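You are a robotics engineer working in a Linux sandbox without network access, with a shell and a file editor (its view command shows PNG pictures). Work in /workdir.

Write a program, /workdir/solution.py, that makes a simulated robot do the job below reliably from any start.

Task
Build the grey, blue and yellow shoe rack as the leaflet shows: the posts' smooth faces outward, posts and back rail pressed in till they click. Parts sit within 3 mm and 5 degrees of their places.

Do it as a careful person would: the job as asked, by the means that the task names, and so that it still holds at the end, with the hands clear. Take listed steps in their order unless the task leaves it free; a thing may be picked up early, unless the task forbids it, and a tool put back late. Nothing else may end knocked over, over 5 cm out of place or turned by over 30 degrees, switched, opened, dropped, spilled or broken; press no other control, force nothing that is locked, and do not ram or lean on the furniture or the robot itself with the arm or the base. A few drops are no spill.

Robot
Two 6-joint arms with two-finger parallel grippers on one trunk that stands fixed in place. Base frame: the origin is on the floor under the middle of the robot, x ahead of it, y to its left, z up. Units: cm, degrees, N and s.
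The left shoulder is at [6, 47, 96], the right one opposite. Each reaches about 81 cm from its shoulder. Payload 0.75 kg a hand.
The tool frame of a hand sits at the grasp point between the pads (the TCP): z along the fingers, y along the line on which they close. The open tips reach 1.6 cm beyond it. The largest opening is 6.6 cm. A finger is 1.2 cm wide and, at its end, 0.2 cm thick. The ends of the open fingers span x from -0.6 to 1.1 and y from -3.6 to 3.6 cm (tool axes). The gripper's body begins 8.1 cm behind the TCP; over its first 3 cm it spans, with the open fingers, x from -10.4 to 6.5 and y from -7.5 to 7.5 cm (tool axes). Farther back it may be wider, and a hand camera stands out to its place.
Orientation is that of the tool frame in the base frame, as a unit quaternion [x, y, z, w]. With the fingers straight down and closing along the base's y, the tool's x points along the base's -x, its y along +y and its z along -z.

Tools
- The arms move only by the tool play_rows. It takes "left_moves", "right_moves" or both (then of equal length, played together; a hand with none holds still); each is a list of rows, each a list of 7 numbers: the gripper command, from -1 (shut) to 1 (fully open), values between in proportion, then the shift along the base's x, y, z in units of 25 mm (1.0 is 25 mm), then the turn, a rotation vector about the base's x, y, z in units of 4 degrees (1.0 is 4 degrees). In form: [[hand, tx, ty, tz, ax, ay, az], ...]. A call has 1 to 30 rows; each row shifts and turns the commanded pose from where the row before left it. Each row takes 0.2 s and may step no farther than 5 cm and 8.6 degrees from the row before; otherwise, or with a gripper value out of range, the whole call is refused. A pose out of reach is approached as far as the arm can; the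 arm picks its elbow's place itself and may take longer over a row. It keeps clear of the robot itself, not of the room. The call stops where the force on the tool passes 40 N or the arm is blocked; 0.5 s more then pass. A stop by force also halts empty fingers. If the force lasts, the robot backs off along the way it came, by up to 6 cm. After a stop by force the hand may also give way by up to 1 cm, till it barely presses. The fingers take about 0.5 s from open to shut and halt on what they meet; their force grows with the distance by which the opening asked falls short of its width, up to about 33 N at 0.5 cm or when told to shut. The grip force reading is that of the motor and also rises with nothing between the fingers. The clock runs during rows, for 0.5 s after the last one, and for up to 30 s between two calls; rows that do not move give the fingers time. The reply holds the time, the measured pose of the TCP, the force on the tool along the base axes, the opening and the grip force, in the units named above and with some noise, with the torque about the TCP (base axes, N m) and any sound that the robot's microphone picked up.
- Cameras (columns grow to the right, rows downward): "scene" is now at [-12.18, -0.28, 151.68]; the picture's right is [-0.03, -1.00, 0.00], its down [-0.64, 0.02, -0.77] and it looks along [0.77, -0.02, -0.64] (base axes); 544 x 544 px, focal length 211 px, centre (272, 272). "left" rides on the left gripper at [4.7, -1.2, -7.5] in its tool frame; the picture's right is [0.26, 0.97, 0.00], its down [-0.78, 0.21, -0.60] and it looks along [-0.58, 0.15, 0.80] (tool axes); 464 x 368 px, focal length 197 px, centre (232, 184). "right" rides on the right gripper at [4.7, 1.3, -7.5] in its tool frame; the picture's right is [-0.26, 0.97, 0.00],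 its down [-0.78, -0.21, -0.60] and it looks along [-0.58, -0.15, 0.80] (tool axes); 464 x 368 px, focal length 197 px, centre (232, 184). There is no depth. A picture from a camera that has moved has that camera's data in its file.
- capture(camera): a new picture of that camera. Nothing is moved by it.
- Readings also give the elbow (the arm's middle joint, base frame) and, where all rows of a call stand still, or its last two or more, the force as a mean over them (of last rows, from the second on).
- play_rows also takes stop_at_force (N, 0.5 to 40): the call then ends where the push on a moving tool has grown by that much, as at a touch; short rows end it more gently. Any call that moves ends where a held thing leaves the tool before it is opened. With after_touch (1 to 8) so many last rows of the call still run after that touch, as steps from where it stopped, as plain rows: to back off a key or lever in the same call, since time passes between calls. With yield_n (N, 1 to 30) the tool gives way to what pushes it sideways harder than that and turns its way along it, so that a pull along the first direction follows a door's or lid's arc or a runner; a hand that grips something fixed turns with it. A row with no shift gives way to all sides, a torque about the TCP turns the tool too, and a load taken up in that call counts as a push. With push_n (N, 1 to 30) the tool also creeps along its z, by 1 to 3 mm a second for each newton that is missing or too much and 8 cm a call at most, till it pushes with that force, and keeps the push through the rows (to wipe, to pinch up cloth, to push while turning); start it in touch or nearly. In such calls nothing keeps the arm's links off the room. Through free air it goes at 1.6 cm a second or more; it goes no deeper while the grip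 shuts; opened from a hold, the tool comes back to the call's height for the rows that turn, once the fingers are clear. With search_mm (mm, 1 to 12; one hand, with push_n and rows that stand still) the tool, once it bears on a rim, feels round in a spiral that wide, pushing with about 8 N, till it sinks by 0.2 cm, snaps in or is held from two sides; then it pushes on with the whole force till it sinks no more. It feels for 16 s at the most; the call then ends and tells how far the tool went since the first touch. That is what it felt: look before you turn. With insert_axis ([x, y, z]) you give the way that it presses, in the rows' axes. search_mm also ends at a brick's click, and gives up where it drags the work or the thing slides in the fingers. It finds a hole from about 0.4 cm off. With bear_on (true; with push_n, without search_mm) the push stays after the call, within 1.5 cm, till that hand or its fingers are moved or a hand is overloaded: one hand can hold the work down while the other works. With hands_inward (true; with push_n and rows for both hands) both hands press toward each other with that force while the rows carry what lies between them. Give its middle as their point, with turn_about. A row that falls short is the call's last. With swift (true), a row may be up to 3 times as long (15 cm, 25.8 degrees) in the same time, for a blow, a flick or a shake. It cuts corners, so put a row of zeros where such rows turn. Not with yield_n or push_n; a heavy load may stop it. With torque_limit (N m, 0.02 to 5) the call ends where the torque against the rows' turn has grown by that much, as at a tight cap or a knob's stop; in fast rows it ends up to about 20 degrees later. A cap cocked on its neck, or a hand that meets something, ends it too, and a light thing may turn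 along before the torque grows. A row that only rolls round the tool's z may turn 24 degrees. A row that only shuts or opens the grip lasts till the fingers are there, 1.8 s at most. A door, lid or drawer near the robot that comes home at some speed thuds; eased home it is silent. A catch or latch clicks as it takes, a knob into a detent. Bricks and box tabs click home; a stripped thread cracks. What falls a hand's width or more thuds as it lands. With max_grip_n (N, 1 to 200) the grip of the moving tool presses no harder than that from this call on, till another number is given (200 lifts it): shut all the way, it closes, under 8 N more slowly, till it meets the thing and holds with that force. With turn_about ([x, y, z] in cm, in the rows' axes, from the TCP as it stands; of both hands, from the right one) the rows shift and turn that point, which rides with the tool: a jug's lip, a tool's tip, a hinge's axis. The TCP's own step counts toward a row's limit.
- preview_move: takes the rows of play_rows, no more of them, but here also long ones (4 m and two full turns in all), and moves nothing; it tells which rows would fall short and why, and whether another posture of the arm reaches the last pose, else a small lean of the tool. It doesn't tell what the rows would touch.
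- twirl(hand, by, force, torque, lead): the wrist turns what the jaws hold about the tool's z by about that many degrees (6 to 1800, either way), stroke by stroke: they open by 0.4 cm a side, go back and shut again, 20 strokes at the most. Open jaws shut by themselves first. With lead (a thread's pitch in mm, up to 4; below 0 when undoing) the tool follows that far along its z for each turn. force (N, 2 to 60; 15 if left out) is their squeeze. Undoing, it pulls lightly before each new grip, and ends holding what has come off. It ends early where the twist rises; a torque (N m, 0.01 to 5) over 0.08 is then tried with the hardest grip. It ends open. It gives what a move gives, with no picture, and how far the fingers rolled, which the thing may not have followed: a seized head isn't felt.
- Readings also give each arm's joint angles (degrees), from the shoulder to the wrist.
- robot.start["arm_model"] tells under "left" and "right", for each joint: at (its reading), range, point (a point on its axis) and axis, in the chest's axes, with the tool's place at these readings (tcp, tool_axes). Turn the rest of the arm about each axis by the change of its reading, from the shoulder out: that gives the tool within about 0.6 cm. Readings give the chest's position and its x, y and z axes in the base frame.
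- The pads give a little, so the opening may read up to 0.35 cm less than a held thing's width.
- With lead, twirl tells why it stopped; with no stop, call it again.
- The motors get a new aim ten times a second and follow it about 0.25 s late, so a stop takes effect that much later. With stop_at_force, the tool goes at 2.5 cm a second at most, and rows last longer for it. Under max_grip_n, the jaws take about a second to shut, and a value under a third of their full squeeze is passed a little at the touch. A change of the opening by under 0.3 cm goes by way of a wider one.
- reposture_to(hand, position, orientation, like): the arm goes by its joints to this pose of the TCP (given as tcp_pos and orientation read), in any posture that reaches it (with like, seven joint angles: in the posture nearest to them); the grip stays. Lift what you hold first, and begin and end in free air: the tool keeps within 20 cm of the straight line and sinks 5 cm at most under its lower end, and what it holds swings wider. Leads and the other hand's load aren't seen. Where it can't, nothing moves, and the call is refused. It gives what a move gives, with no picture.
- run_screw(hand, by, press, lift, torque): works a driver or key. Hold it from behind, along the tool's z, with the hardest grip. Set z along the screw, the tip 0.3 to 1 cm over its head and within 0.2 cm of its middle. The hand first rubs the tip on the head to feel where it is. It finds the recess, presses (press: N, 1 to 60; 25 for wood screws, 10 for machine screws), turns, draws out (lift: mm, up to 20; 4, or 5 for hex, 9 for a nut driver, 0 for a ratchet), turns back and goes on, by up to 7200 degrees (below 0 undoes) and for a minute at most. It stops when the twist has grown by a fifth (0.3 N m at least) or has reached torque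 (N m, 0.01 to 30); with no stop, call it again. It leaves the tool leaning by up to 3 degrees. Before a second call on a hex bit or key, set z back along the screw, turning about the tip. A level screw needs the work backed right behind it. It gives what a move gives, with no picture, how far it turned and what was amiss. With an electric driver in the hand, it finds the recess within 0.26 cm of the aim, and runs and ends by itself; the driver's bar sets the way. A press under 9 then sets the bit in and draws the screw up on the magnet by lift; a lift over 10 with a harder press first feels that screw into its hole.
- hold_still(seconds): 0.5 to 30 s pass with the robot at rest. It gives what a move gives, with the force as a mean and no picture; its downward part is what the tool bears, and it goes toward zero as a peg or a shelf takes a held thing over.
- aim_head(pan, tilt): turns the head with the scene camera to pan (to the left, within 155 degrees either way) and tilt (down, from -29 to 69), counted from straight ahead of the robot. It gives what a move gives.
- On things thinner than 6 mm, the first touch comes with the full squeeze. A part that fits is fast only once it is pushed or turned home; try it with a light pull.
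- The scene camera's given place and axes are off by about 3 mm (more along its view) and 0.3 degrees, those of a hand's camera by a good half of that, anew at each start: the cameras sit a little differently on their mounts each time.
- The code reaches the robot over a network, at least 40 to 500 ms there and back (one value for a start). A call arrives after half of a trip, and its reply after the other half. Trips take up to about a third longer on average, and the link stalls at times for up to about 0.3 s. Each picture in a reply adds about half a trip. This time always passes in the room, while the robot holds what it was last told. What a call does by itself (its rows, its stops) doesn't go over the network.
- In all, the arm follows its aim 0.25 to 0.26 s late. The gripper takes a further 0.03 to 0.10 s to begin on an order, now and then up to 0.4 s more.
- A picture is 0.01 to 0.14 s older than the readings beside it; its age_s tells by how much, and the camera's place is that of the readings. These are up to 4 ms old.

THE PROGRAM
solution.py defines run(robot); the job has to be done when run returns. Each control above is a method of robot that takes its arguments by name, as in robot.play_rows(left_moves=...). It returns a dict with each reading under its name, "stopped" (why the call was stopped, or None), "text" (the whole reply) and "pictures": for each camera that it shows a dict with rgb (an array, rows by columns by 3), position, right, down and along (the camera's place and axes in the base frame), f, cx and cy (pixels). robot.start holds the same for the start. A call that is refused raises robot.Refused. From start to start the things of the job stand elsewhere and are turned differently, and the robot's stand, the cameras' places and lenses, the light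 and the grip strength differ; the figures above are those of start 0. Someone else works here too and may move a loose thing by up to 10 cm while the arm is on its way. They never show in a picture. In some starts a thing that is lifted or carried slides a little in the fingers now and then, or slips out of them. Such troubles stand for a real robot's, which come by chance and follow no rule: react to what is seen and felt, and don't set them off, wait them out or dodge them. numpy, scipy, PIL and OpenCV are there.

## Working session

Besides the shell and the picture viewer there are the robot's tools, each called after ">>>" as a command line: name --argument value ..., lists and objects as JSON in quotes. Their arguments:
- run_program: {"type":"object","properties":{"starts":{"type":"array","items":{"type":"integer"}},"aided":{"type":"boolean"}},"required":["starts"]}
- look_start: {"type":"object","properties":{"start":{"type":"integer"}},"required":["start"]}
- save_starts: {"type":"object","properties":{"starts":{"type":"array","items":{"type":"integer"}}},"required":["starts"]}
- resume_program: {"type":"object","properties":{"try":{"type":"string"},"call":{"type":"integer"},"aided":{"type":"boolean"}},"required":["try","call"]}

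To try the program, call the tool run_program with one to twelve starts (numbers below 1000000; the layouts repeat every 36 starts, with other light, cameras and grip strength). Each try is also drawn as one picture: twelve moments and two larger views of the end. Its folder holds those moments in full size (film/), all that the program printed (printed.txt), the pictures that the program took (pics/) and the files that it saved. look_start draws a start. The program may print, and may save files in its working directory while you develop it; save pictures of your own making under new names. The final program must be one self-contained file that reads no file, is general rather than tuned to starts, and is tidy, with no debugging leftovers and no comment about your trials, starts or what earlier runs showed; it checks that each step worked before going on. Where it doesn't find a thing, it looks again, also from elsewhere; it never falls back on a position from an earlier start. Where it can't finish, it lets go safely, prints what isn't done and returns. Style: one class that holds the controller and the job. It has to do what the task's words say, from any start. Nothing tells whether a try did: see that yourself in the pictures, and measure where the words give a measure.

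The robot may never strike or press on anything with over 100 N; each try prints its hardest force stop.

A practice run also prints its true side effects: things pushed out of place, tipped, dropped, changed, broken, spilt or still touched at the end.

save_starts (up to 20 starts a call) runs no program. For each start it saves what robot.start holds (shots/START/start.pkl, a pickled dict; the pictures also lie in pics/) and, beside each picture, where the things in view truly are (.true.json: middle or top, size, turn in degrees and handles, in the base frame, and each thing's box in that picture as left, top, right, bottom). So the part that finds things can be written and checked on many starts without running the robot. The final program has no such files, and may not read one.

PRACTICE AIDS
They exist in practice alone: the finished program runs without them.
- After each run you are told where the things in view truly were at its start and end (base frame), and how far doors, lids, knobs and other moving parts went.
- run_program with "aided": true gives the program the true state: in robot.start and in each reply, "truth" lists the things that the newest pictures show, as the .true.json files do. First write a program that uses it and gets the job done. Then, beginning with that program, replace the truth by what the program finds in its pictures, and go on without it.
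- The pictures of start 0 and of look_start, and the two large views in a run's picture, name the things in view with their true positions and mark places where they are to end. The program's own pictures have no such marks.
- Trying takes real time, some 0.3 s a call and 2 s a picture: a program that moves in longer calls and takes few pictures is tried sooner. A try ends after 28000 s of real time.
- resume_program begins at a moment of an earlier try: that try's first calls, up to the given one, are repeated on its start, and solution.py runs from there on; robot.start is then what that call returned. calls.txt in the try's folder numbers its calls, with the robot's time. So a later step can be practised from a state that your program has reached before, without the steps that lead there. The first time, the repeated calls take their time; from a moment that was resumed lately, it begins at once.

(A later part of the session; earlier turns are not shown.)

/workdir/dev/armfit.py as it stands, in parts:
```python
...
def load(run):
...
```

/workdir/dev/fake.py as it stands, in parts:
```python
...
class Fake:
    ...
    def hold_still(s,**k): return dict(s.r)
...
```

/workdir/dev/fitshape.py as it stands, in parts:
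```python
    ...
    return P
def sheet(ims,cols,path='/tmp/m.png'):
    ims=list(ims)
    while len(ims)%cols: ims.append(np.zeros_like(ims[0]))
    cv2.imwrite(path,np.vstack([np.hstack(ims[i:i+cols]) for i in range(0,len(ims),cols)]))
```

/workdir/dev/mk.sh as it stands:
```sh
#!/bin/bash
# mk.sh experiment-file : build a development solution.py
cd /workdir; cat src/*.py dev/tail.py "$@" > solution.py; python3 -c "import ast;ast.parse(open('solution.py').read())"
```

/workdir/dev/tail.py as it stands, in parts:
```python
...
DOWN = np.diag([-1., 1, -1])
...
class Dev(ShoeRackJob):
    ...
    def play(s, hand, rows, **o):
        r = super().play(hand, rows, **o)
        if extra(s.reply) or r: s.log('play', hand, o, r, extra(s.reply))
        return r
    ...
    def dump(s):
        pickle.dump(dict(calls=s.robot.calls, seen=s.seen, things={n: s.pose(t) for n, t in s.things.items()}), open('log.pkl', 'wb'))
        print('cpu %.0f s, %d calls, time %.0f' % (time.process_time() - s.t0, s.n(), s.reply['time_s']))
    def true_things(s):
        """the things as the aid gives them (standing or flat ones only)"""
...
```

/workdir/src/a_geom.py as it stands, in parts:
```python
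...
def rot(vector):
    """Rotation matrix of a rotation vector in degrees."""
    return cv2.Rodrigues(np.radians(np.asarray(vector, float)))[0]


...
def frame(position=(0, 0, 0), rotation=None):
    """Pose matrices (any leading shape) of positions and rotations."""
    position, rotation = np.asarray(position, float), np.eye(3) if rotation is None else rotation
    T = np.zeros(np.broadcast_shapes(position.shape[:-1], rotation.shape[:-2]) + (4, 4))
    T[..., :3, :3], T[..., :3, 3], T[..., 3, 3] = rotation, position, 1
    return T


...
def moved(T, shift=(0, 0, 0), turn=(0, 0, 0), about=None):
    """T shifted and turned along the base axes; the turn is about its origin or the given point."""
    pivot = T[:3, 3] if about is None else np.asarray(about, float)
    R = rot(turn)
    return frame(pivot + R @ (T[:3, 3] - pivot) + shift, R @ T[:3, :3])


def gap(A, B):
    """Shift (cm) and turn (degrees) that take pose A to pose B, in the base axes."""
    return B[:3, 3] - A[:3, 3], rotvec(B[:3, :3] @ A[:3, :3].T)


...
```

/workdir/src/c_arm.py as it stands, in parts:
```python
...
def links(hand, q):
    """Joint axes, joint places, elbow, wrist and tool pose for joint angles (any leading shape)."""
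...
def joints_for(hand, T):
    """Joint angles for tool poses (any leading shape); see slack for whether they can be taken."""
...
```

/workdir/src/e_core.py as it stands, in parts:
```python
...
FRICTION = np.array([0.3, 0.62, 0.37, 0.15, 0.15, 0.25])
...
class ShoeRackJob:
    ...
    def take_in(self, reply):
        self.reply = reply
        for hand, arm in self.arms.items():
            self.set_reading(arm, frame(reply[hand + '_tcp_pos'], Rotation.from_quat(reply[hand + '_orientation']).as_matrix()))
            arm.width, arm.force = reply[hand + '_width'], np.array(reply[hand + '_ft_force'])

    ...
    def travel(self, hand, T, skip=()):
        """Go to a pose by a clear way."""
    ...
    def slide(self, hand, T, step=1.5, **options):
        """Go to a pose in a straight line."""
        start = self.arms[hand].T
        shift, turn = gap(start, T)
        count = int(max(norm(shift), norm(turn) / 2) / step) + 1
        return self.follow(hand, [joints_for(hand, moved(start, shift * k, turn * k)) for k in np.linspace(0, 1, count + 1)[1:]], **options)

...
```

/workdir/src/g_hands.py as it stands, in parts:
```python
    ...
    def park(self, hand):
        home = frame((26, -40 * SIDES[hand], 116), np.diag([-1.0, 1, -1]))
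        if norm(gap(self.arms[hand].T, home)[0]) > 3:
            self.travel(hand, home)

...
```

>>> run_program --starts '[3,5]' --aided true

```text
start 3: the program ran to its end; ended at 424 s after 189 calls; force stops 0; side effects: gr post0 back right on the floor; picture: runs/015_start3/film.png
truly, at the start (base frame, cm): grey rack shelf middle [45.0, -10.0, 75.7], turned 84.0 degrees; grey corner post middle [34.1, -32.2, 83.1], turned -89.0 degrees; grey corner post middle [34.3, -41.2, 83.1], turned -89.0 degrees; grey side post middle [34.1, 9.6, 83.1], turned -89.0 degrees; grey side post middle [33.9, 18.6, 83.1], turned -89.0 degrees; blue rack shelf middle [40.2, 28.9, 88.0], turned 1.0 degrees; blue corner post middle [45.1, -32.0, 83.1], turned -89.0 degrees; blue corner post middle [45.3, -41.0, 83.1], turned -89.0 degrees; blue side post middle [45.1, 9.9, 83.1], turned -89.0 degrees; blue side post middle [44.9, 18.9, 83.1], turned -89.0 degrees; yellow rack shelf middle [42.1, -52.1, 88.0], turned 1.0 degrees; yellow back rail middle [55.9, -37.8, 77.9], turned -89.0 degrees; rack parts board middle [45.1, -11.5, 76.9], turned -89.0 degrees; green football shirt middle [39.6, 44.7, 77.0], its own corners (two of the hem, then the upper outer ends) [[36.1, 45.8, 74.1], [37.1, 51.6, 74.2], [35.2, 47.9, 76.3], [43.1, 44.7, 74.1]], the middle of its top edge [43.0, 51.1, 74.2], 21% lying open
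truly, at the end (base frame, cm): grey rack shelf middle [45.3, -11.7, 75.7], turned 83.0 degrees; grey corner post middle [26.6, -21.2, 1.9], turned 48.0 degrees; grey corner post middle [37.5, 0.3, 84.6], turned 91.0 degrees; grey side post middle [54.4, 6.7, 76.1], turned -106.0 degrees; grey side post middle [42.1, 1.7, 77.0], turned -97.0 degrees; blue rack shelf middle [40.2, 28.9, 88.0], turned 1.0 degrees; blue corner post middle [45.0, -32.0, 83.1], turned -88.0 degrees; blue corner post middle [45.3, -41.0, 83.1], turned -89.0 degrees; blue side post middle [45.1, 9.9, 83.1], turned -89.0 degrees; blue side post middle [44.9, 18.9, 83.1], turned -89.0 degrees; yellow rack shelf middle [42.1, -52.1, 88.0], turned 1.0 degrees; yellow back rail middle [55.9, -37.8, 77.9], turned -89.0 degrees; rack parts board middle [45.1, -11.5, 76.9], turned -89.0 degrees
odd width 4.19 3.05
odd width 4.24 3.05
odd width 0.0 0.8
odd width 0.0 0.8
cpu 15 s, 189 calls, time 424

start 5: the program ran to its end; ended at 480 s after 216 calls; force stops 0; side effects: gr post0 back left is still touched; picture: runs/015_start5/film.png
truly, at the start (base frame, cm): grey rack shelf middle [45.5, 4.9, 75.7], turned -85.0 degrees; grey corner post middle [33.9, -17.4, 83.1], turned -90.0 degrees; grey corner post middle [33.9, -26.4, 83.1], turned -90.0 degrees; grey side post middle [35.0, 24.4, 83.1], turned -90.0 degrees; grey side post middle [35.0, 33.4, 83.1], turned -90.0 degrees; blue rack shelf middle [41.5, 43.5, 88.0], turned 0.0 degrees; blue corner post middle [44.9, -17.4, 83.1], turned -90.0 degrees; blue corner post middle [43.9, -33.3, 82.9], turned -128.0 degrees; blue side post middle [46.0, 24.4, 83.1], turned -90.0 degrees; blue side post middle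 [46.0, 33.4, 83.1], turned -90.0 degrees; yellow rack shelf middle [41.5, -37.5, 88.0], turned 0.0 degrees; yellow back rail middle [61.7, -30.2, 76.7], turned 89.0 degrees; rack parts board middle [45.5, 3.0, 76.9], turned -90.0 degrees; green football shirt middle [39.6, 59.7, 77.0], its own corners (two of the hem, then the upper outer ends) [[36.1, 60.8, 74.1], [37.1, 66.6, 74.2], [35.2, 62.9, 76.3], [43.1, 59.7, 74.1]], the middle of its top edge [43.0, 66.0, 74.2], 21% lying open; shoe rack leaflet middle [78.3, 28.9, 87.3], turned -90.0 degrees
truly, at the end (base frame, cm): grey rack shelf middle [46.2, 4.7, 75.7], turned -84.0 degrees; grey corner post middle [58.0, -4.4, 83.1], turned -81.0 degrees; grey corner post middle [55.6, 16.7, 84.6], turned 11.0 degrees; grey side post middle [38.0, 25.1, 77.0], turned 174.0 degrees; grey side post middle [46.5, -11.1, 76.6], turned 177.0 degrees; blue rack shelf middle [41.5, 43.5, 88.0], turned 0.0 degrees; blue corner post middle [45.7, -18.2, 83.3], turned -90.0 degrees; blue corner post middle [43.9, -33.3, 82.9], turned -128.0 degrees; blue side post middle [46.0, 24.4, 83.1], turned -90.0 degrees; blue side post middle [46.0, 33.4, 83.1], turned -90.0 degrees; yellow rack shelf middle [41.5, -37.5, 88.0], turned 0.0 degrees; yellow back rail middle [61.7, -30.2, 76.7], turned 89.0 degrees; rack parts board middle [45.5, 3.0, 76.9], turned -90.0 degrees; shoe rack leaflet middle [78.3, 28.9, 87.3], turned -90.0 degrees
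cpu 15 s, 216 calls, time 480
```

```bash
cd /workdir; cut -c1-330 runs/015_start3/notes.txt
```

```text
[21] take right grey corner post 1 [-0.4  0.  12.5] [ 0.  0. -1.] 0.8
[24] look right grey corner post 1 n137 s0.70 d[0.0, -0.0, -0.0, 0.2, 0.0, -0.2]
[29]   width 0.64
[32] look right grey shelf n110 s0.99 d[0.1, -0.0, -0.0, -0.0, -0.0, -0.0] grey corner post 1 n70 s0.81 d[0.1, -0.1, -0.1, -0.8, -1.4, 4.1]
[34] look left grey shelf n205 s0.93 d[0.0, 0.0, -0.0, 0.0, -0.1, -0.0] grey corner post 1 n114 s0.90 d[-0.0, -0.0, 0.1, -0.0, -0.0, -0.1]
[37] look left grey shelf n199 s0.91 d[0.0, 0.0, -0.0, 0.0, 0.0, 0.0] grey corner post 1 n132 s0.83 d[0.0, -0.0, -0.0, 0.0, -0.0, -0.1]
[42] hover [ 0.21  0.04  1.58  0.1  -0.44  0.41] [-3.5 -4.3  1.2]
[43] play right {'stop_at_force': 8} stopped in row 4 (right hand): the force on the tool changed by as much as was asked; the commanded pose now lies on the row's line, as far along as the tool got stopped in row 4 (right hand): the force on the tool changed by as much as was asked; the commanded pose now lies on the row's line
[43] lowered [-0.17 -0.01  1.41  0.32  0.17  0.06] [-0.5  0.6 -0.5]
[44] look left grey shelf n155 s0.89 d[0.0, 0.1, -0.0, 0.0, 0.0, 0.1] grey corner post 1 n143 s0.87 d[0.0, 0.1, 0.0, 0.3, -0.3, 0.6]
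[44] seen [-0.23  0.01  1.43  0.25  0.59  0.54]
[45] play right {'push_n': 12, 'search_mm': 4, 'insert_axis': [0, 0, -1]} None the right tool went since the first touch: [0.05, 0.16, -0.14]
[45] searched [-0.57 -0.05  1.25  0.49  1.2  -0.63] [ 2.  -1.3 10.2]
[46] look left grey shelf n152 s0.91 d[0.0, 0.0, -0.0, 0.0, 0.0, -0.0] grey corner post 1 n172 s0.88 d[0.0, 0.0, 0.1, 0.1, -0.4, -2.3]
[46] seen [-0.6  -0.07  1.29  0.63  1.56 -2.84]
[47] pushed [-1.86 -0.31  1.26  0.36  4.23 -2.22] [-0.1 -2.6 31.4]
[48] look left grey shelf n170 s0.77 d[0.1, -0.0, -0.0, 0.0, 0.0, -0.6] grey corner post 1 n197 s0.52 d[-0.3, 0.2, -0.0, 1.6, 3.1, -0.4]
[48] seen [-1.8  -0.24  1.26  0.35  4.23 -1.65]
[51] look left grey shelf n170 s0.80 d[0.0, 0.0, -0.0, -0.0, 0.0, -0.2] grey corner post 1 n207 s0.27 d[-0.1, 0.2, 0.2, -0.4, 0.6, 0.1]
[51] left [-1.79 -0.23  1.26  0.35  4.23 -1.65]
[52] play right {} None heard: thud, thud
[52] take left grey side post 1 [-0.4  0.  11.8] [ 0.    0.71 -0.71] 0.8
[55] look left grey side post 1 n194 s0.85 d[0.0, 0.1, -0.0, -0.2, -0.0, -0.4]
[60]   width 0.68
[63] take right grey side post 1 [-0.38  0.    6.8 ] [ 0.97  0.   -0.26] 3.05
[66] look right grey side post 1 n268 s0.82 d[-0.1, -0.2, 0.1, -0.5, -1.5, -0.6]
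[72]   width 4.19
[75] look right grey shelf n0 s0.00 d[-0.0, -0.0, 0.0, 0.0, 0.0, 0.0] grey side post 1 n214 s0.69 d[0.1, 0.1, 0.1, 0.7, 1.6, 0.5]
[77] look left grey shelf n108 s0.99 d[-0.0, -0.0, 0.0, -0.0, 0.0, 0.1] grey side post 1 n37 s1.00 d[0.0, 0.1, 0.0, 0.2, -0.1, -0.6]
[80] look left grey shelf n82 s0.97 d[-0.0, -0.0, 0.0, 0.0, 0.0, 0.0] grey side post 1 n43 s0.95 d[0.0, -0.0, 0.0, 0.1, -0.0, -0.2]
[85] hover [ 0.12 -0.03  1.97 -0.46 -0.11  0.41] [-2.  -1.4  0.5]
[86] play right {'push_n': 12, 'search_mm': 4, 'insert_axis': [0, 0, -1]} None the right tool went since the first touch: [0.06, -0.04, -0.3]
[86] searched [ 0.92 -0.46  1.34 -1.65 -4.37  1.43] [-0.7  1.7 11.5]
[87] look left grey shelf n59 s0.90 d[-0.1, -0.9, 0.0, -0.0, 0.0, -0.0] grey side post 1 n48 s0.30 d[-0.0, -0.2, -0.1, -2.6, 0.5, -0.1]
[87] seen [ 1.76 -0.45  1.33 -1.65 -4.36  1.48]
[88] pushed [ 3.09 -0.84  0.93 -3.02 -7.27  2.39] [-6.   0.9 26.1]
[89] look left grey shelf n50 s0.98 d[0.0, -0.0, 0.0, -0.0, -0.0, 0.0] grey side post 1 n69 s0.19 d[-0.0, -0.3, -0.1, -3.8, 0.6, 0.3]
[89] seen [ 3.1  -0.84  0.93 -3.01 -7.26  2.38]
[92] look left grey shelf n47 s0.50 d[-0.0, -0.5, 0.0, 0.0, 0.0, 1.3] grey side post 1 n77 s0.07 d[0.3, -0.3, 0.2, -1.5, 0.1, -0.7]
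[92] left [ 3.1  -0.84  0.93 -3.01 -7.26  2.38]
[93] take left grey side post 2 [-0.4  0.  11.8] [ 0.  0. -1.] 0.8
[96] look left grey side post 2 n180 s0.80 d[-0.0, 0.0, 0.0, -0.1, -0.0, -0.0]
[102]   width 0.67
[106] take right grey side post 2 [-1.9  0.   6.8] [ 1.  0. -0.] 3.05
[109] look right grey side post 2 n199 s0.89 d[0.1, 0.0, -0.1, 1.1, 0.2, 0.9]
[117]   width 4.24
[119] take left grey side post 2 [-0.38  0.    2.8 ] [ 0.   -0.77  0.64] 0.8
[122] look left grey side post 2 n121 s0.89 d[0.1, -0.0, 0.0, 1.5, 1.5, 1.1]
[129] play right {} None heard: thud
[130]   width 0.0
[132] take right grey side post 2 [-0.4  0.  11.8] [ 0.  0. -1.] 0.8
[135] look right grey side post 2 n169 s0.30 d[0.1, -0.0, 0.3, -2.3, 3.4, -0.2]
[140]   width 0.0
[143] look right grey shelf n128 s0.96 d[0.0, -0.0, 0.0, 0.0, -0.1, -0.1] grey side post 2 n130 s0.19 d[0.8, 0.3, -0.1, 2.6, -8.9, -0.1]
[145] look left grey shelf n197 s0.99 d[0.0, 0.0, -0.0, -0.0, -0.0, 0.0] grey side post 2 n106 s0.14 d[-0.6, 0.0, -0.2, 0.1, 3.6, -0.5]
[149] look left grey shelf n196 s0.99 d[-0.0, 0.0, -0.0, -0.0, 0.0, 0.0] grey side post 2 n120 s0.18 d[-0.5, -0.1, 0.2, -1.1, 4.1, 0.8]
[154] hover [ 0.05 -0.11  1.92 -0.15 -0.1   0.11] [-4.6 -2.2  0. ]
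[155] lowered [-0.04  0.06  0.73  0.4   0.19  0.17] [-0.4  0.1  3.3]
[156] look left grey shelf n159 s0.99 d[-0.0, 0.0, -0.0, -0.0, 0.0, 0.1] grey side post 2 n113 s0.12 d[0.4, 0.2, -0.2, 1.5, -3.2, -0.3]
[156] seen [0.   0.07 0.73 0.4  0.19 0.09]
[157] play right {'push_n': 12, 'search_mm': 4, 'insert_axis': [0, 0, -1]} None the right tool went since the first touch: [-0.2, 0.02, 0.06]
[157] searched [-0.07  0.21 -5.83  1.11  0.56  1.36] [1.7 1.4 9.8]
[158] look left grey shelf n169 s0.98 d[0.0, 0.0, -0.0, -0.0, -0.0, -0.0] grey side post 2 n35 s0.22 d[-0.2, -0.0, -0.0, -0.1, 1.1, 0.0]
[158] seen [-0.05  0.22 -5.84  1.11  0.57  1.36]
[161] look left grey shelf n168 s0.99 d[0.0, -0.0, -0.0, -0.0, -0.0, 0.0] grey side post 2 n74 s0.16 d[-0.2, -0.0, -0.3, -0.1, 1.3, 0.2]
[161] left [-0.05  0.22 -5.84  1.11  0.57  1.35]
[162] take right grey corner post 2 [-0.4  0.  12.5] [-0.   -0.17 -0.98] 0.8
[165] look right grey corner post 2 n116 s0.91 d[0.0, -0.0, 0.0, 0.1, 0.1, -0.0]
[168]   width 1.01
[171] look right grey shelf n90 s0.51 d[-0.0, -0.1, 0.0, -0.1, 0.0, -0.0] grey corner post 2 n63 s0.54 d[0.3, 0.6, -0.0, 2.8, -1.0, 1.7]
[173] look left grey shelf n170 s0.83 d[0.0, -0.1, 0.0, -0.0, 0.0, -0.0] grey corner post 2 n151 s0.68 d[0.4, 0.4, 0.0, 1.9, -2.8, 2.4]
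[177] look left grey shelf n145 s0.83 d[0.0, 0.0, -0.0, -0.0, 0.0, -0.0] grey corner post 2 n128 s0.67 d[-0.0, 0.0, 0.0, -0.1, 0.0, 0.7]
[182] hover [-0.05 -0.32  1.9  -0.63  0.02  0.04] [ 2.4  2.1 -0.9]
[183] play right {'push_n': 12, 'search_mm': 4, 'insert_axis': [0, 0, -1]} None the right tool went since the first touch: [0.6, -0.88, 0.06]
[183] searched [-0.73 -1.04  1.6  -3.28 -1.33  0.31] [3.4 8.7 9.7]
[184] look left grey shelf n159 s0.81 d[0.0, -0.0, -0.0, -0.0, 0.0, -0.0] grey corner post 2 n142 s0.70 d[-0.0, 0.2, -0.0, 1.2, -0.5, 1.4]
[184] seen [-0.48 -1.19  1.58 -4.32 -1.99  1.7 ]
[185] pushed [-0.06 -1.9   1.53 -6.21 -2.76  1.87] [-2.3  0.  28.7]
[186] look left grey shelf n141 s0.87 d[-0.0, -0.0, -0.0, -0.0, 0.0, -0.1] grey corner post 2 n144 s0.71 d[-0.2, -0.2, -0.1, -2.3, 2.3, -0.0]
[186] seen [-0.13 -1.19  1.44 -3.   -2.42  1.85]
[189] look left grey shelf n143 s0.85 d[-0.0, 0.0, 0.0, -0.0, 0.0, 0.1] grey corner post 2 n152 s0.24 d[0.1, 0.1, -0.1, 0.1, -0.4, -0.4]
[189] left [-0.14 -1.19  1.44 -3.01 -2.43  1.84]
```

```bash
cd /workdir; cut -c1-230 runs/015_start5/notes.txt | grep -v "look" 
```

```text
[22] take right grey corner post 1 [-0.4  0.  12.5] [ 0.  0. -1.] 0.8
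[28]   width 0.63
[30] take left grey corner post 1 [-0.8  0.   6.8] [ 0.97  0.   -0.26] 3.6
[39]   width 3.56
[41] take right grey corner post 1 [-0.63 -0.3   2.8 ] [ 0.   -0.77  0.64] 1.3
[53]   width 1.09
[56] take left grey corner post 1 [-0.8  0.   6.8] [ 0.97  0.   -0.26] 3.6
[67]   width 3.61
[81] hover [ 0.05  0.1   1.78  0.2  -0.06  0.38] [ 8.8 -5.9 -4.2]
[82] play left {'stop_at_force': 8} stopped in row 3 (left hand): the force on the tool changed by as much as was asked; the commanded pose now lies on the row's line, as far along as the tool got stopped in row 3 (left hand): the
[82] lowered [-0.    0.13  1.34  0.2  -0.07  0.39] [-0.8  1.7 -1.5]
[83] seen [0.07 0.13 1.35 0.16 0.06 0.46]
[84] play left {'push_n': 12, 'search_mm': 4, 'insert_axis': [0, 0, -1]} stopped in row 5 (left hand): it sank and bears again, or is held from two sides; the commanded pose is now the measured one the left tool went since the fir
[84] searched [ 0.96  0.14  0.04  0.5  -1.92  0.42] [-2.9  2.9  1.3]
[85] seen [ 1.42 -0.54  0.01  0.4  -1.22 -0.29]
[88] left [ 1.08 -0.83 -0.03 -0.25 -0.58  0.49]
[89] take left grey side post 1 [-0.4  0.  11.8] [ 0.  0. -1.] 0.8
[96]   width 0.63
[110] hover [ 0.21  0.13  1.66  0.18 -0.27  0.06] [-2.8  3.   1.3]
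[111] play left {'push_n': 12, 'search_mm': 4, 'insert_axis': [0, 0, -1]} None the left tool went since the first touch: [-0.26, -0.03, -0.22]
[111] searched [-0.43 -0.15 -0.06 -1.09  1.09 -0.41] [-4.9  2.8  9.8]
[112] seen [ 0.86  0.48 -0.15  0.54  1.14 -0.17]
[115] left [ 1.26  0.57 -0.06  0.67 -1.15  0.42]
[116] take left grey side post 2 [-0.4  0.  11.8] [-0.   -0.26 -0.97] 0.8
[122]   width 0.64
[124] take right grey side post 2 [-0.38  0.    5.2 ] [ 0.    0.94 -0.34] 0.8
[133]   width 0.65
[146] hover [ 0.12  0.02  1.76 -0.03  0.07 -0.01] [-0.6 -0.2  2.5]
[147] play right {'stop_at_force': 8} stopped in row 5 (right hand): the force on the tool changed by as much as was asked; the commanded pose now lies on the row's line, as far along as the tool got stopped in row 5 (right hand):
[147] lowered [-0.08  0.33  1.54  0.88  0.22 -0.28] [0.2 0.7 0.4]
[148] seen [-0.05  0.2   1.61  0.53 -0.18 -0.3 ]
[149] play right {'push_n': 12, 'search_mm': 4, 'insert_axis': [0, 0, -1]} None the right tool went since the first touch: [-0.03, 0.13, -0.16]
[149] searched [-0.26  0.43  1.45  2.68  0.42  0.63] [-0.2  1.4 10.3]
[150] seen [-0.24  0.13  1.57  0.46  0.23  0.31]
[151] pushed [-0.82  0.8   1.42  3.1   1.68 -0.9 ] [-6.8 -9.9 31.3]
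[152] seen [-0.4   0.25  1.59 -0.28  0.94 -0.62]
[155] left [-0.39  0.26  1.58 -0.32  0.98 -0.62]
[156] take right grey corner post 2 [-0.4  0.  12.5] [ 0.  0. -1.] 0.8
[162]   width 0.66
[164] take left grey corner post 2 [-0.63 -0.3   2.8 ] [ 0.   -0.77  0.64] 1.3
[172]   width 1.06
[174] take right grey corner post 2 [-0.8  0.   6.8] [ 0.97  0.   -0.26] 3.6
[182]   width 3.65
[185] take left grey corner post 2 [-0.4  0.  12.5] [-0.   -0.17 -0.98] 0.8
[195]   width 0.54
[209] hover [ 0.12 -0.06  1.87 -0.17 -0.2   0.19] [-7.5  5.   0.7]
[210] play left {'push_n': 12, 'search_mm': 4, 'insert_axis': [0, 0, -1]} None the left tool went since the first touch: [-0.23, -0.18, -0.09]
[210] searched [-0.03 -0.78  1.35 -2.33 -0.64  0.57] [1.5 1.1 8.4]
[211] seen [ 0.03  0.54  1.27 -1.31 -0.17  2.31]
[212] pushed [ 0.7  -0.91  1.19 -4.56 -0.78  2.58] [ 7.1 -2.1 30.7]
[213] seen [ 0.61  0.27  1.16  0.29 -0.4   1.97]
[216] left [ 0.58  0.54  1.18 -0.77 -0.06  3.14]
```

```bash
cd /workdir; grep "^\[84\] play" runs/015_start5/notes.txt; grep -c heard runs/015_start5/notes.txt; cat > dev/dv.py <<'EOF'
"""dv.py run n1,n2,... cols [zoom cx cy]: montage of debug pictures"""
import cv2,sys,numpy as np,glob
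ims=[]
for a in sys.argv[2].split(','):
    run,a=a.split(':') if ':' in a else (sys.argv[1],a)
    raw=a.endswith('r'); a=a.rstrip('r')
    f=glob.glob(f'/workdir/runs/{run}/pics/{int(a):03d}_*.png')[0] if raw else f'/workdir/runs/{run}/dbg/{int(a):03d}.jpg'
    im=cv2.imread(f)
    if im is None: print('no',f); continue
    if im.shape[0]>400: im=cv2.resize(im[110:326,136:408],(464,368),interpolation=cv2.INTER_CUBIC)
    else: im=np.ascontiguousarray(im[::-1,::-1])
    if len(sys.argv)>4:
        z=float(sys.argv[4]); c=(float(sys.argv[5]),float(sys.argv[6])) if len(sys.argv)>5 else (232,240)
        im=cv2.resize(cv2.getRectSubPix(im,(int(464/z),int(368/z)),c),(464,368),interpolation=cv2.INTER_CUBIC)
    cv2.putText(im,a,(5,20),0,0.6,(0,255,0),2); ims.append(im)
cols=int(sys.argv[3])
while len(ims)%cols: ims.append(np.zeros_like(ims[0]))
cv2.imwrite('/tmp/m.png',np.vstack([np.hstack(ims[i:i+cols]) for i in range(0,len(ims),cols)]))
EOF
python3 dev/dv.py 015_start5 83,85,88,109,112,150 3 1.5
```

```text
[84] play left {'push_n': 12, 'search_mm': 4, 'insert_axis': [0, 0, -1]} stopped in row 5 (left hand): it sank and bears again, or is held from two sides; the commanded pose is now the measured one the left tool went since the first touch: [0.27, -0.3, -0.08] | heard: snap | stopped in row 5 (left hand): it sank and bears again, or is held from two sides; the commanded pose is now the measured one
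1
no /workdir/runs/015_start5/dbg/109.jpg[ WARN:0@0.035] global loadsave.cpp:275 findDecoder imread_('/workdir/runs/015_start5/dbg/109.jpg'): can't open/read file: check file path/integrity
```

View /tmp/m.png

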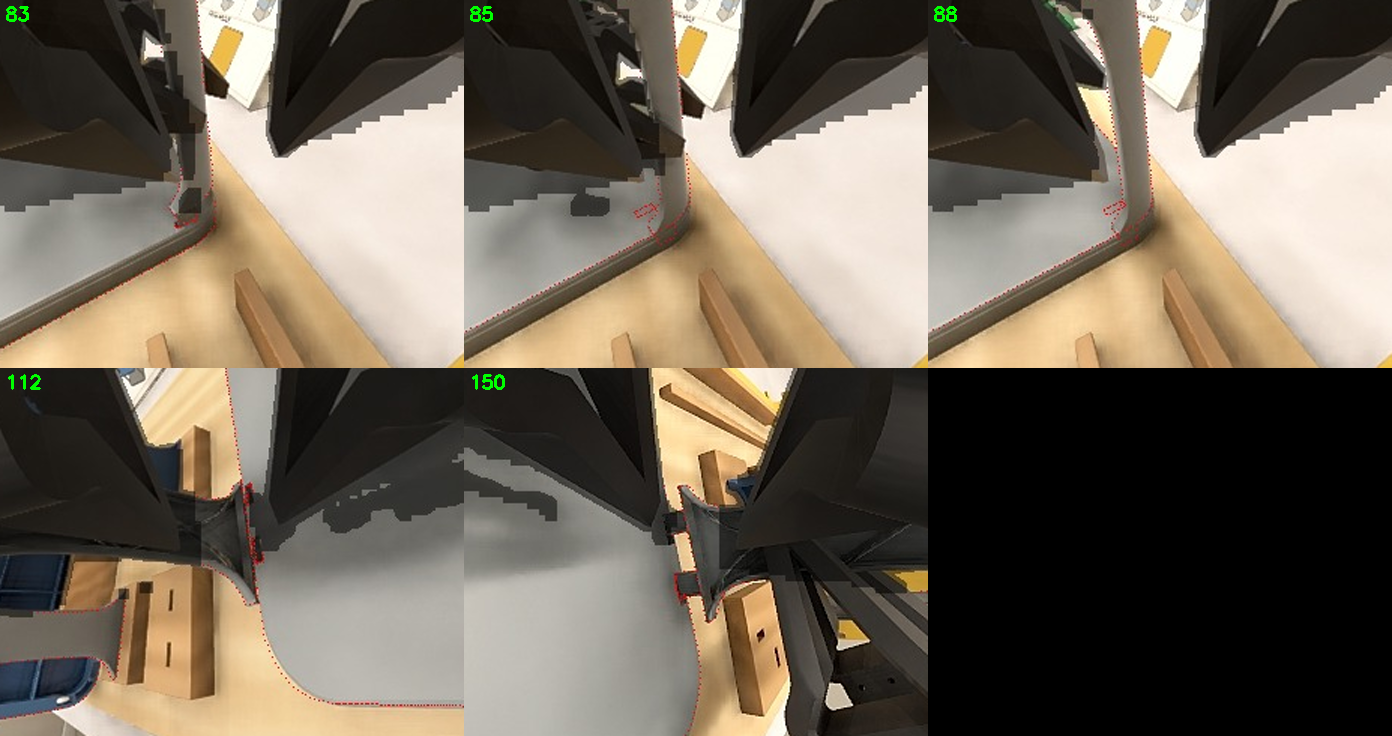

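```bash
cd /workdir; cat > dev/x3.py <<'EOF'
class Exp(Dev):
    def cmd(s, h, qs, still=1):
        rows = []
        for q in qs:
            shift, turn = gap(links(h, s.c).T, links(h, q).T); s.c = q.copy(); rows.append(np.r_[1, shift / 2.5, turn / 4])
        s.play(h, rows + [np.r_[1, np.zeros(6)]] * still)
    def go(s):
        h = 'right'; s.true_things(); s.slide('left', moved(s.arms['left'].T, (0, 0, 5)), 3); s.park('left')
        T = frame((36, -8, 102), rot((0, 0, 30)) @ DOWN); s.travel(h, T)
        q = joints_for(h, T); s.take_in(s.robot.reposture_to(hand=h, position=T[:3, 3].tolist(), orientation=Rotation.from_matrix(T[:3, :3]).as_quat().tolist(), like=np.insert(q, 2, 0).tolist()))
        s.c = q.copy(); out = []
        def rec(tag): out.append((tag, s.c.copy(), dict(s.reply)))
        rec('start')
        for k in range(4): s.take_in(s.robot.hold_still(seconds=2)); rec('wait')
        for j in (0, 1, 2, 4, 3):
            d = np.eye(6)[j] * FRICTION[j] / 4
            for sg, n in ((1, 14), (-1, 20), (1, 6)):
                for k in range(n): s.cmd(h, [s.c + sg * d]); rec('j%d' % j)
        s.cmd(h, [s.c + np.array([1, 1.5, 1, 0, 1, 0])]); rec('step')
        for k in range(8): s.take_in(s.robot.hold_still(seconds=0.5 if k < 4 else 4)); rec('wait')
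        pickle.dump(out, open('steps.pkl', 'wb'))
EOF
dev/mk.sh dev/x3.py
cat > /tmp/s1.py <<'EOF'
import pickle,glob,sys
exec(''.join(open(f).read() for f in sorted(glob.glob('/workdir/src/[a-d]*.py'))))
np.set_printoptions(precision=2,suppress=True,linewidth=200)
from scipy.optimize import least_squares
def best(h,r):
    T=frame(r[h+'_tcp_pos'],Rotation.from_quat(r[h+'_orientation']).as_matrix()); qj=np.delete(r[h+'_joint angles'],2)
    def f(q):
        a=links(h,q); sh,tu=gap(T,a.T); return np.r_[sh/0.012,tu/0.06,(a.elbow-r[h+'_elbow'])/0.004,(q-qj)/0.03]
    s=least_squares(f,qj); return s.x,s.fun
if __name__=='__main__':
    D=pickle.load(open(sys.argv[1],'rb')); Q=[best('right',r) for t,c,r in D]; F=np.array([f for q,f in Q]); print('res mean',F.mean(0),'\nsd',F.std(0))
    Q=np.array([q for q,f in Q]); C=np.array([c for t,c,r in D]); tags=np.array([t for t,c,r in D]); tm=np.array([r['time_s'] for t,c,r in D])
    for i in list(range(5))+list(range(len(D)-10,len(D))): print(tags[i],tm[i],C[i]-Q[i])
    for j in (0,1,2,4,3):
        m=np.flatnonzero(tags=='j%d'%j); print(j,'cmd',np.round(100*(C[m,j]-C[0,j])).astype(int).tolist()); print('  q',np.round(100*(Q[m,j]-C[0,j])).astype(int).tolist()); print('  others ptp',np.ptp(Q[m],axis=0), 'dt',np.diff(tm[m]).mean())
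EOF
```

```text
(no output)
```

>>> run_program --starts '[3]' --aided true

```text
start 3: the program ran to its end; ended at 244 s after 217 calls; force stops 0; side effects: none; picture: runs/016_start3/film.png
truly, at the start (base frame, cm): grey rack shelf middle [45.0, -10.0, 75.7], turned 84.0 degrees; grey corner post middle [34.1, -32.2, 83.1], turned -89.0 degrees; grey corner post middle [34.3, -41.2, 83.1], turned -89.0 degrees; grey side post middle [34.1, 9.6, 83.1], turned -89.0 degrees; grey side post middle [33.9, 18.6, 83.1], turned -89.0 degrees; blue rack shelf middle [40.2, 28.9, 88.0], turned 1.0 degrees; blue corner post middle [45.1, -32.0, 83.1], turned -89.0 degrees; blue corner post middle [45.3, -41.0, 83.1], turned -89.0 degrees; blue side post middle [45.1, 9.9, 83.1], turned -89.0 degrees; blue side post middle [44.9, 18.9, 83.1], turned -89.0 degrees; yellow rack shelf middle [42.1, -52.1, 88.0], turned 1.0 degrees; yellow back rail middle [55.9, -37.8, 77.9], turned -89.0 degrees; rack parts board middle [45.1, -11.5, 76.9], turned -89.0 degrees; green football shirt middle [39.6, 44.7, 77.0], its own corners (two of the hem, then the upper outer ends) [[36.1, 45.8, 74.1], [37.1, 51.6, 74.2], [35.2, 47.9, 76.3], [43.1, 44.7, 74.1]], the middle of its top edge [43.0, 51.1, 74.2], 21% lying open
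truly, at the end (base frame, cm): grey rack shelf middle [45.0, -10.0, 75.7], turned 84.0 degrees; grey corner post middle [34.1, -32.2, 83.1], turned -89.0 degrees; grey corner post middle [34.3, -41.2, 83.1], turned -89.0 degrees; grey side post middle [34.1, 9.6, 83.1], turned -89.0 degrees; grey side post middle [33.9, 18.6, 83.1], turned -89.0 degrees; blue rack shelf middle [40.2, 28.9, 88.0], turned 1.0 degrees; blue corner post middle [45.1, -32.0, 83.1], turned -89.0 degrees; blue corner post middle [45.3, -41.0, 83.1], turned -89.0 degrees; blue side post middle [45.1, 9.9, 83.1], turned -89.0 degrees; blue side post middle [44.9, 18.9, 83.1], turned -89.0 degrees; yellow rack shelf middle [42.1, -52.1, 88.0], turned 1.0 degrees; yellow back rail middle [55.9, -37.8, 77.9], turned -89.0 degrees; rack parts board middle [45.1, -11.5, 76.9], turned -89.0 degrees; green football shirt middle [39.6, 44.7, 77.0], its own corners (two of the hem, then the upper outer ends) [[36.1, 45.8, 74.1], [37.1, 51.6, 74.2], [35.2, 47.9, 76.3], [43.1, 44.7, 74.1]], the middle of its top edge [43.0, 51.1, 74.2], 21% lying open
cpu 1 s, 217 calls, time 244
```

```bash
cd /workdir; python3 /tmp/s1.py runs/016_start3/steps.pkl
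```

```text
res mean [  6.35  -4.08  -1.81   1.06   2.76  -1.75 -23.99 -16.45 -30.38  -5.87   1.74  -2.16   5.17   0.25  -0.84] 
sd [ 7.72  5.96  3.41  2.2   2.82  2.85 18.76 12.33 22.02  7.25  3.74  3.2   6.69  1.52  1.37]
start 7.7 [ 0.2  -0.25 -0.58 -0.14  0.29 -0.09]
wait 10.3 [ 0.22 -0.46 -0.46 -0.15  0.12 -0.08]
wait 12.9 [ 0.22 -0.46 -0.49 -0.17  0.13 -0.  ]
wait 15.5 [ 0.6  -0.54 -0.47 -0.47  0.1   0.07]
wait 18.1 [ 0.59 -0.55 -0.47 -0.48  0.05  0.1 ]
j3 219.8 [ 0.3  -1.03 -0.56 -0.29  0.18  0.08]
step 220.8 [ 0.36 -0.77  0.04 -0.02 -0.04  0.  ]
wait 222.1 [ 0.35 -0.77  0.02 -0.03 -0.04 -0.  ]
wait 223.2 [ 0.35 -0.77 -0.01 -0.04 -0.05  0.1 ]
wait 224.2 [ 0.36 -0.77 -0.03 -0.02 -0.06  0.1 ]
wait 225.4 [ 0.36 -0.77 -0.05 -0.02 -0.06  0.1 ]
wait 230.0 [ 0.33 -0.78 -0.15 -0.06 -0.03  0.1 ]
wait 234.6 [ 0.36 -0.74 -0.24 -0.11 -0.07  0.13]
wait 239.2 [ 0.36 -0.75 -0.28 -0.2  -0.07  0.13]
wait 243.8 [ 0.39 -1.2   0.08 -0.26 -0.25  0.13]
0 cmd [8, 15, 23, 30, 38, 45, 53, 60, 68, 75, 83, 90, 98, 105, 98, 90, 83, 75, 68, 60, 53, 45, 38, 30, 23, 15, 8, 0, -8, -15, -23, -30, -38, -45, -38, -30, -23, -15, -8, 0]
  q [-59, -44, -44, -23, -23, -22, -18, -18, -2, 53, 56, 57, 60, 49, 49, 49, 49, 49, 49, 49, 49, 49, 49, 48, 42, 87, 83, 83, 23, 19, 18, 24, 23, 19, 18, 18, 18, 18, 18, 18]
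  others ptp [1.45 0.68 0.66 0.88 0.65 0.18] dt 1.0076923076923077
1 cmd [16, 31, 47, 62, 78, 93, 109, 124, 140, 155, 171, 186, 202, 217, 202, 186, 171, 155, 140, 124, 109, 93, 78, 62, 47, 31, 16, 0, -16, -31, -47, -62, -78, -93, -78, -62, -47, -31, -16, 0]
  q [82, 82, 82, 131, 133, 134, 177, 177, 204, 159, 241, 241, 243, 244, 258, 258, 258, 258, 258, 258, 258, 258, 258, 258, 257, 257, 190, 190, 203, 132, 132, 132, 103, 102, 101, 101, 101, 101, 101, 101]
  others ptp [0.7  1.76 0.69 0.69 0.96 0.14] dt 1.0076923076923079
2 cmd [9, 19, 28, 37, 46, 56, 65, 74, 83, 93, 102, 111, 120, 130, 120, 111, 102, 93, 83, 74, 65, 56, 46, 37, 28, 19, 9, 0, -9, -19, -28, -37, -46, -56, -46, -37, -28, -19, -9, 0]
  q [55, 55, 56, 54, 56, 61, 108, 116, 132, 141, 145, 146, 147, 182, 182, 178, 175, 154, 127, 127, 100, 99, 95, 95, 43, 41, 40, 41, 41, 40, 39, 29, 23, -27, -27, -1, 0, 20, 20, 33]
  others ptp [0.03 0.02 2.09 0.2  0.76 0.01] dt 1.01025641025641
4 cmd [4, 7, 11, 15, 19, 22, 26, 30, 34, 37, 41, 45, 49, 52, 49, 45, 41, 37, 34, 30, 26, 22, 19, 15, 11, 7, 4, 0, -4, -7, -11, -15, -19, -22, -19, -15, -11, -7, -4, 0]
  q [-17, -17, -17, -17, -9, 3, 3, 3, 3, 30, 50, 49, 48, 50, 50, 50, 53, 65, 61, 60, 62, 62, 61, 68, 67, 32, 18, 28, 29, 30, 30, 29, -25, -24, -24, -24, -24, -23, -23, -23]
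  others ptp [0.01 0.02 0.45 0.19 0.93 0.  ] dt 1.0102564102564104
3 cmd [4, 8, 11, 15, 19, 22, 26, 30, 34, 37, 41, 45, 49, 52, 49, 45, 41, 38, 34, 30, 26, 23, 19, 15, 11, 8, 4, 0, -4, -7, -11, -15, -19, -22, -19, -15, -11, -7, -4, 0]
  q [28, 28, 28, 29, 41, 41, 41, 46, 48, 48, 48, 48, 60, 61, 61, 62, 61, 67, 68, 67, 67, 67, 65, 65, 66, 35, 36, 35, 35, 36, 35, 35, 35, 35, 35, 29, 29, 29, 29, 29]
  others ptp [0.03 0.01 0.11 0.4  0.3  0.03] dt 1.0076923076923079
```

```bash
cd /workdir; cat > /tmp/s2.py <<'EOF'
import sys; sys.argv=['x']; exec(open('/tmp/s1.py').read().split("if __name__")[0])
D=pickle.load(open('runs/016_start3/steps.pkl','rb')); h='right'
for i in list(range(0,6))+list(range(26,36))+list(range(50,57))+list(range(len(D)-4,len(D))):
    t,c,r=D[i]; T=frame(r[h+'_tcp_pos'],Rotation.from_quat(r[h+'_orientation']).as_matrix()); qj=np.delete(r[h+'_joint angles'],2)
    print(t,r['time_s'],'c',c-D[0][1],'qj',qj-D[0][1].round(1),'ik-qj',joints_for(h,T)-qj,'elb',links(h,qj).elbow-r[h+'_elbow'],'F',r[h+'_ft_force'])
EOF
python3 /tmp/s2.py
```

```text
start 7.7 c [0. 0. 0. 0. 0. 0.] qj [-0.2  0.4  0.5  0.2 -0.2  0.1] ik-qj [-0.05  0.09 -0.2   0.04  0.09  0.  ] elb [ 0.07  0.05 -0.08] F [0.5, -1.2, 2.2]
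wait 10.3 c [0. 0. 0. 0. 0. 0.] qj [-0.2  0.5  0.5  0.2 -0.1  0.1] ik-qj [ 0.04  0.   -0.1  -0.15  0.02  0.09] elb [0.04 0.04 0.01] F [-1.7, -2.7, 0.3]
wait 12.9 c [0. 0. 0. 0. 0. 0.] qj [-0.2  0.5  0.5  0.2 -0.1  0. ] ik-qj [ 0.03  0.08 -0.18 -0.08  0.11  0.18] elb [0.04 0.04 0.01] F [-2.6, -2.5, 0.5]
wait 15.5 c [0. 0. 0. 0. 0. 0.] qj [-0.2  0.5  0.5  0.1 -0.1  0. ] ik-qj [ 0.02  0.04 -0.03  0.02  0.    0.17] elb [-0.27 -0.01 -0.19] F [-2.1, -3.2, 0.7]
wait 18.1 c [0. 0. 0. 0. 0. 0.] qj [-0.2  0.6  0.5  0.1  0.   0. ] ik-qj [ 0.03 -0.06  0.03  0.02 -0.15  0.04] elb [-0.24  0.02 -0.22] F [-2.5, -2.0, -0.7]
j0 19.1 c [0.08 0.   0.   0.   0.   0.  ] qj [-0.2  0.6  0.5  0.1  0.   0. ] ik-qj [ 0.05  0.06 -0.16  0.    0.07  0.06] elb [-0.24  0.02 -0.22] F [-1.6, -2.3, 0.0]
j0 40.3 c [0.45 0.   0.   0.   0.   0.  ] qj [0.6 0.8 0.5 0.1 0.1 0. ] ik-qj [ 0.05 -0.05 -0.07 -0.01 -0.05  0.02] elb [-0.13 -0.09 -0.04] F [-3.0, -3.9, -1.9]
j0 41.3 c [0.38 0.   0.   0.   0.   0.  ] qj [0.6 0.8 0.4 0.1 0.1 0. ] ik-qj [ 0.04 -0.03  0.01 -0.01 -0.04  0.01] elb [-0.13 -0.09 -0.04] F [-4.4, -3.6, -1.0]
j0 42.3 c [0.3 0.  0.  0.  0.  0. ] qj [0.6 0.8 0.4 0.1 0.1 0. ] ik-qj [ 0.03 -0.02  0.   -0.01 -0.05  0.  ] elb [-0.13 -0.09 -0.04] F [-3.5, -3.5, -1.4]
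j0 43.3 c [0.23 0.   0.   0.   0.   0.  ] qj [0.5 0.8 0.4 0.1 0.2 0. ] ik-qj [-0.04 -0.02 -0.02  0.06 -0.04 -0.02] elb [-0.05 -0.03 -0.  ] F [-3.6, -2.9, -1.5]
j0 44.3 c [0.15 0.   0.   0.   0.   0.  ] qj [0.5 0.8 0.4 0.1 0.2 0. ] ik-qj [-0.05 -0.   -0.04  0.05 -0.03 -0.03] elb [ 0.24 -0.06 -0.15] F [-3.0, -3.1, 0.6]
j0 45.3 c [0.08 0.   0.   0.   0.   0.  ] qj [0.4 0.8 0.4 0.1 0.3 0. ] ik-qj [-0.03 -0.   -0.01  0.03 -0.   -0.01] elb [ 0.27 -0.08 -0.15] F [-6.3, -7.8, -3.5]
j0 46.3 c [0. 0. 0. 0. 0. 0.] qj [0.4 0.8 0.4 0.1 0.3 0. ] ik-qj [-0.05  0.03 -0.06  0.03  0.02 -0.02] elb [ 0.27 -0.08 -0.15] F [-6.4, -6.8, -2.6]
j0 47.3 c [-0.08  0.    0.    0.    0.    0.  ] qj [ 0.3  0.8  0.4  0.1  0.3 -0.1] ik-qj [-0.04  0.05 -0.09  0.12 -0.04  0.11] elb [-0.18 -0.2   0.08] F [-4.5, -4.9, -1.3]
j0 48.3 c [-0.15  0.    0.    0.    0.    0.  ] qj [ 0.2  0.8  0.3  0.2  0.3 -0.1] ik-qj [ 0.02  0.12 -0.13 -0.07  0.1   0.06] elb [-0.15 -0.22  0.08] F [-4.9, -5.0, -0.8]
j0 49.3 c [-0.23  0.    0.    0.    0.    0.  ] qj [ 0.2  0.8  0.3  0.2  0.3 -0.1] ik-qj [-0.04  0.12 -0.13 -0.07  0.1  -0.  ] elb [-0.15 -0.22  0.08] F [-5.1, -4.9, -2.4]
j1 64.4 c [0.   0.93 0.   0.   0.   0.  ] qj [ 0.   1.3  0.5  0.1 -0.1  0. ] ik-qj [ 0.03  0.02  0.03 -0.08 -0.03  0.01] elb [0.26 0.05 0.24] F [-3.9, -4.7, -0.4]
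j1 65.4 c [0.   1.09 0.   0.   0.   0.  ] qj [0.  1.5 0.5 0.  0.  0. ] ik-qj [-0.04 -0.08  0.15  0.06 -0.1  -0.05] elb [-0.19 -0.05  0.06] F [-0.6, -1.3, 0.4]
j1 66.4 c [0.   1.24 0.   0.   0.   0.  ] qj [ 0.   1.5  0.5  0.  -0.2  0. ] ik-qj [-0.01 -0.03  0.11 -0.01 -0.   -0.03] elb [-0.19 -0.05  0.06] F [0.3, 0.1, 2.2]
j1 67.5 c [0.  1.4 0.  0.  0.  0. ] qj [0.  2.  0.6 0.1 0.  0. ] ik-qj [-0.04 -0.06 -0.07  0.06  0.   -0.05] elb [-0.14 -0.18 -0.24] F [-5.1, -6.2, -1.6]
j1 68.5 c [0.   1.55 0.   0.   0.   0.  ] qj [ 0.   2.   0.5  0.2 -0.1  0. ] ik-qj [-0.04 -0.01 -0.04 -0.04  0.12 -0.05] elb [ 0.22  0.16 -0.12] F [-0.8, -0.6, 2.1]
j1 69.5 c [0.   1.71 0.   0.   0.   0.  ] qj [0.  2.2 0.6 0.1 0.1 0. ] ik-qj [-0.01 -0.08  0.08  0.02 -0.1   0.09] elb [ 0.01 -0.05  0.15] F [-2.9, -3.7, -0.3]
j1 70.5 c [0.   1.86 0.   0.   0.   0.  ] qj [ 0.   2.2  0.6  0.1 -0.1  0. ] ik-qj [-0.01 -0.06  0.07 -0.03 -0.17  0.09] elb [ 0.01 -0.05  0.15] F [0.3, 1.0, 2.4]
wait 230.0 c [1.  1.5 1.  0.  1.  0. ] qj [ 0.7  2.2  1.3  0.1  1.  -0.1] ik-qj [-0.04 -0.01 -0.09 -0.01  0.02  0.13] elb [-0.05 -0.07 -0.03] F [-0.9, -2.2, 0.9]
wait 234.6 c [1.  1.5 1.  0.  1.  0. ] qj [ 0.7  2.2  1.3  0.1  1.1 -0.1] ik-qj [-0.01 -0.09  0.14 -0.01 -0.23  0.02] elb [-0.05 -0.04 -0.05] F [-0.7, -1.8, 0.3]
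wait 239.2 c [1.  1.5 1.  0.  1.  0. ] qj [ 0.7  2.2  1.3  0.2  1.1 -0.1] ik-qj [-0.   -0.03  0.14 -0.04 -0.19  0.03] elb [-0.05 -0.04 -0.05] F [-1.2, -2.1, 1.0]
wait 243.8 c [1.  1.5 1.  0.  1.  0. ] qj [ 0.7  2.3  1.3  0.2  1.1 -0.1] ik-qj [ 0.03 -0.16  0.26 -0.04 -0.28  0.07] elb [-0.14 -0.13  0.16] F [-1.5, -1.8, 0.9]
```

```bash
cd /workdir; sed -i 's#,(a.elbow-r\[h+._elbow.\])/0.004##' /tmp/s1.py; python3 /tmp/s1.py runs/016_start3/steps.pkl
```

```text
res mean [-0.24 -0.31 -0.   -0.18  0.37  0.42 -0.21 -0.11 -0.51 -0.1  -0.53  0.21] 
sd [0.49 0.57 0.37 0.74 0.7  0.54 0.88 0.79 0.6  0.49 0.55 0.27]
start 7.7 [ 0.26 -0.42 -0.43 -0.2   0.22 -0.07]
wait 10.3 [ 0.24 -0.49 -0.43 -0.17  0.11 -0.08]
wait 12.9 [ 0.24 -0.52 -0.44 -0.19  0.1   0.  ]
wait 15.5 [ 0.22 -0.54 -0.47 -0.12  0.1  -0.  ]
wait 18.1 [ 0.2  -0.6  -0.43 -0.12  0.03  0.02]
j3 219.8 [ 0.01 -1.01 -0.58 -0.02  0.18  0.03]
step 220.8 [ 0.43 -0.59 -0.11 -0.09  0.03  0.01]
wait 222.1 [ 0.43 -0.61 -0.13 -0.09  0.03  0.01]
wait 223.2 [ 0.42 -0.62 -0.14 -0.11  0.02  0.11]
wait 224.2 [ 0.45 -0.63 -0.17 -0.1   0.    0.12]
wait 225.4 [ 0.44 -0.63 -0.17 -0.1  -0.    0.12]
wait 230.0 [ 0.37 -0.69 -0.23 -0.09  0.01  0.1 ]
wait 234.6 [ 0.34 -0.73 -0.25 -0.1  -0.07  0.13]
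wait 239.2 [ 0.34 -0.76 -0.27 -0.19 -0.08  0.13]
wait 243.8 [ 0.32 -0.81 -0.27 -0.2  -0.09  0.12]
0 cmd [8, 15, 23, 30, 38, 45, 53, 60, 68, 75, 83, 90, 98, 105, 98, 90, 83, 75, 68, 60, 53, 45, 38, 30, 23, 15, 8, 0, -8, -15, -23, -30, -38, -45, -38, -30, -23, -15, -8, 0]
  q [-20, -17, -17, 1, 2, 4, 14, 15, 23, 33, 41, 44, 50, 59, 61, 61, 61, 61, 61, 61, 61, 60, 59, 59, 45, 44, 35, 34, 26, 16, 12, 12, 11, -2, -3, -3, -3, -3, -4, -3]
  others ptp [0.81 0.29 0.21 0.38 0.49 0.12] dt 1.0076923076923077
1 cmd [16, 31, 47, 62, 78, 93, 109, 124, 140, 155, 171, 186, 202, 217, 202, 186, 171, 155, 140, 124, 109, 93, 78, 62, 47, 31, 16, 0, -16, -31, -47, -62, -78, -93, -78, -62, -47, -31, -16, 0]
  q [90, 91, 91, 121, 130, 135, 152, 153, 196, 199, 220, 222, 228, 232, 241, 242, 241, 245, 245, 244, 244, 242, 243, 242, 240, 236, 202, 200, 193, 134, 132, 131, 100, 95, 93, 92, 90, 90, 88, 90]
  others ptp [0.07 1.57 0.66 0.3  0.94 0.03] dt 1.0076923076923079
2 cmd [9, 19, 28, 37, 46, 56, 65, 74, 83, 93, 102, 111, 120, 130, 120, 111, 102, 93, 83, 74, 65, 56, 46, 37, 28, 19, 9, 0, -9, -19, -28, -37, -46, -56, -46, -37, -28, -19, -9, 0]
  q [64, 65, 65, 64, 66, 72, 117, 125, 143, 152, 155, 156, 157, 192, 193, 187, 184, 163, 136, 135, 108, 107, 104, 104, 49, 45, 46, 47, 47, 47, 45, 34, 27, -24, -25, 3, 3, 23, 23, 37]
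  others ptp [0.09 0.12 2.18 0.23 0.78 0.02] dt 1.01025641025641
4 cmd [4, 7, 11, 15, 19, 22, 26, 30, 34, 37, 41, 45, 49, 52, 49, 45, 41, 37, 34, 30, 26, 22, 19, 15, 11, 7, 4, 0, -4, -7, -11, -15, -19, -22, -19, -15, -11, -7, -4, 0]
  q [-18, -19, -18, -19, -10, 1, 1, 1, 0, 28, 47, 47, 46, 48, 48, 47, 50, 63, 60, 59, 62, 61, 60, 69, 67, 31, 18, 28, 28, 30, 30, 29, -25, -24, -24, -24, -23, -23, -23, -23]
  others ptp [0.04 0.09 0.5  0.19 0.93 0.01] dt 1.0102564102564104
3 cmd [4, 8, 11, 15, 19, 22, 26, 30, 34, 37, 41, 45, 49, 52, 49, 45, 41, 38, 34, 30, 26, 23, 19, 15, 11, 8, 4, 0, -4, -7, -11, -15, -19, -22, -19, -15, -11, -7, -4, 0]
  q [-2, -2, -2, -1, 10, 10, 10, 17, 19, 19, 19, 19, 29, 29, 31, 31, 30, 37, 38, 37, 37, 37, 36, 36, 37, 6, 7, 7, 7, 9, 9, 9, 9, 9, 9, 2, 2, 2, 2, 2]
  others ptp [0.09 0.06 0.13 0.39 0.3  0.03] dt 1.0076923076923079
```

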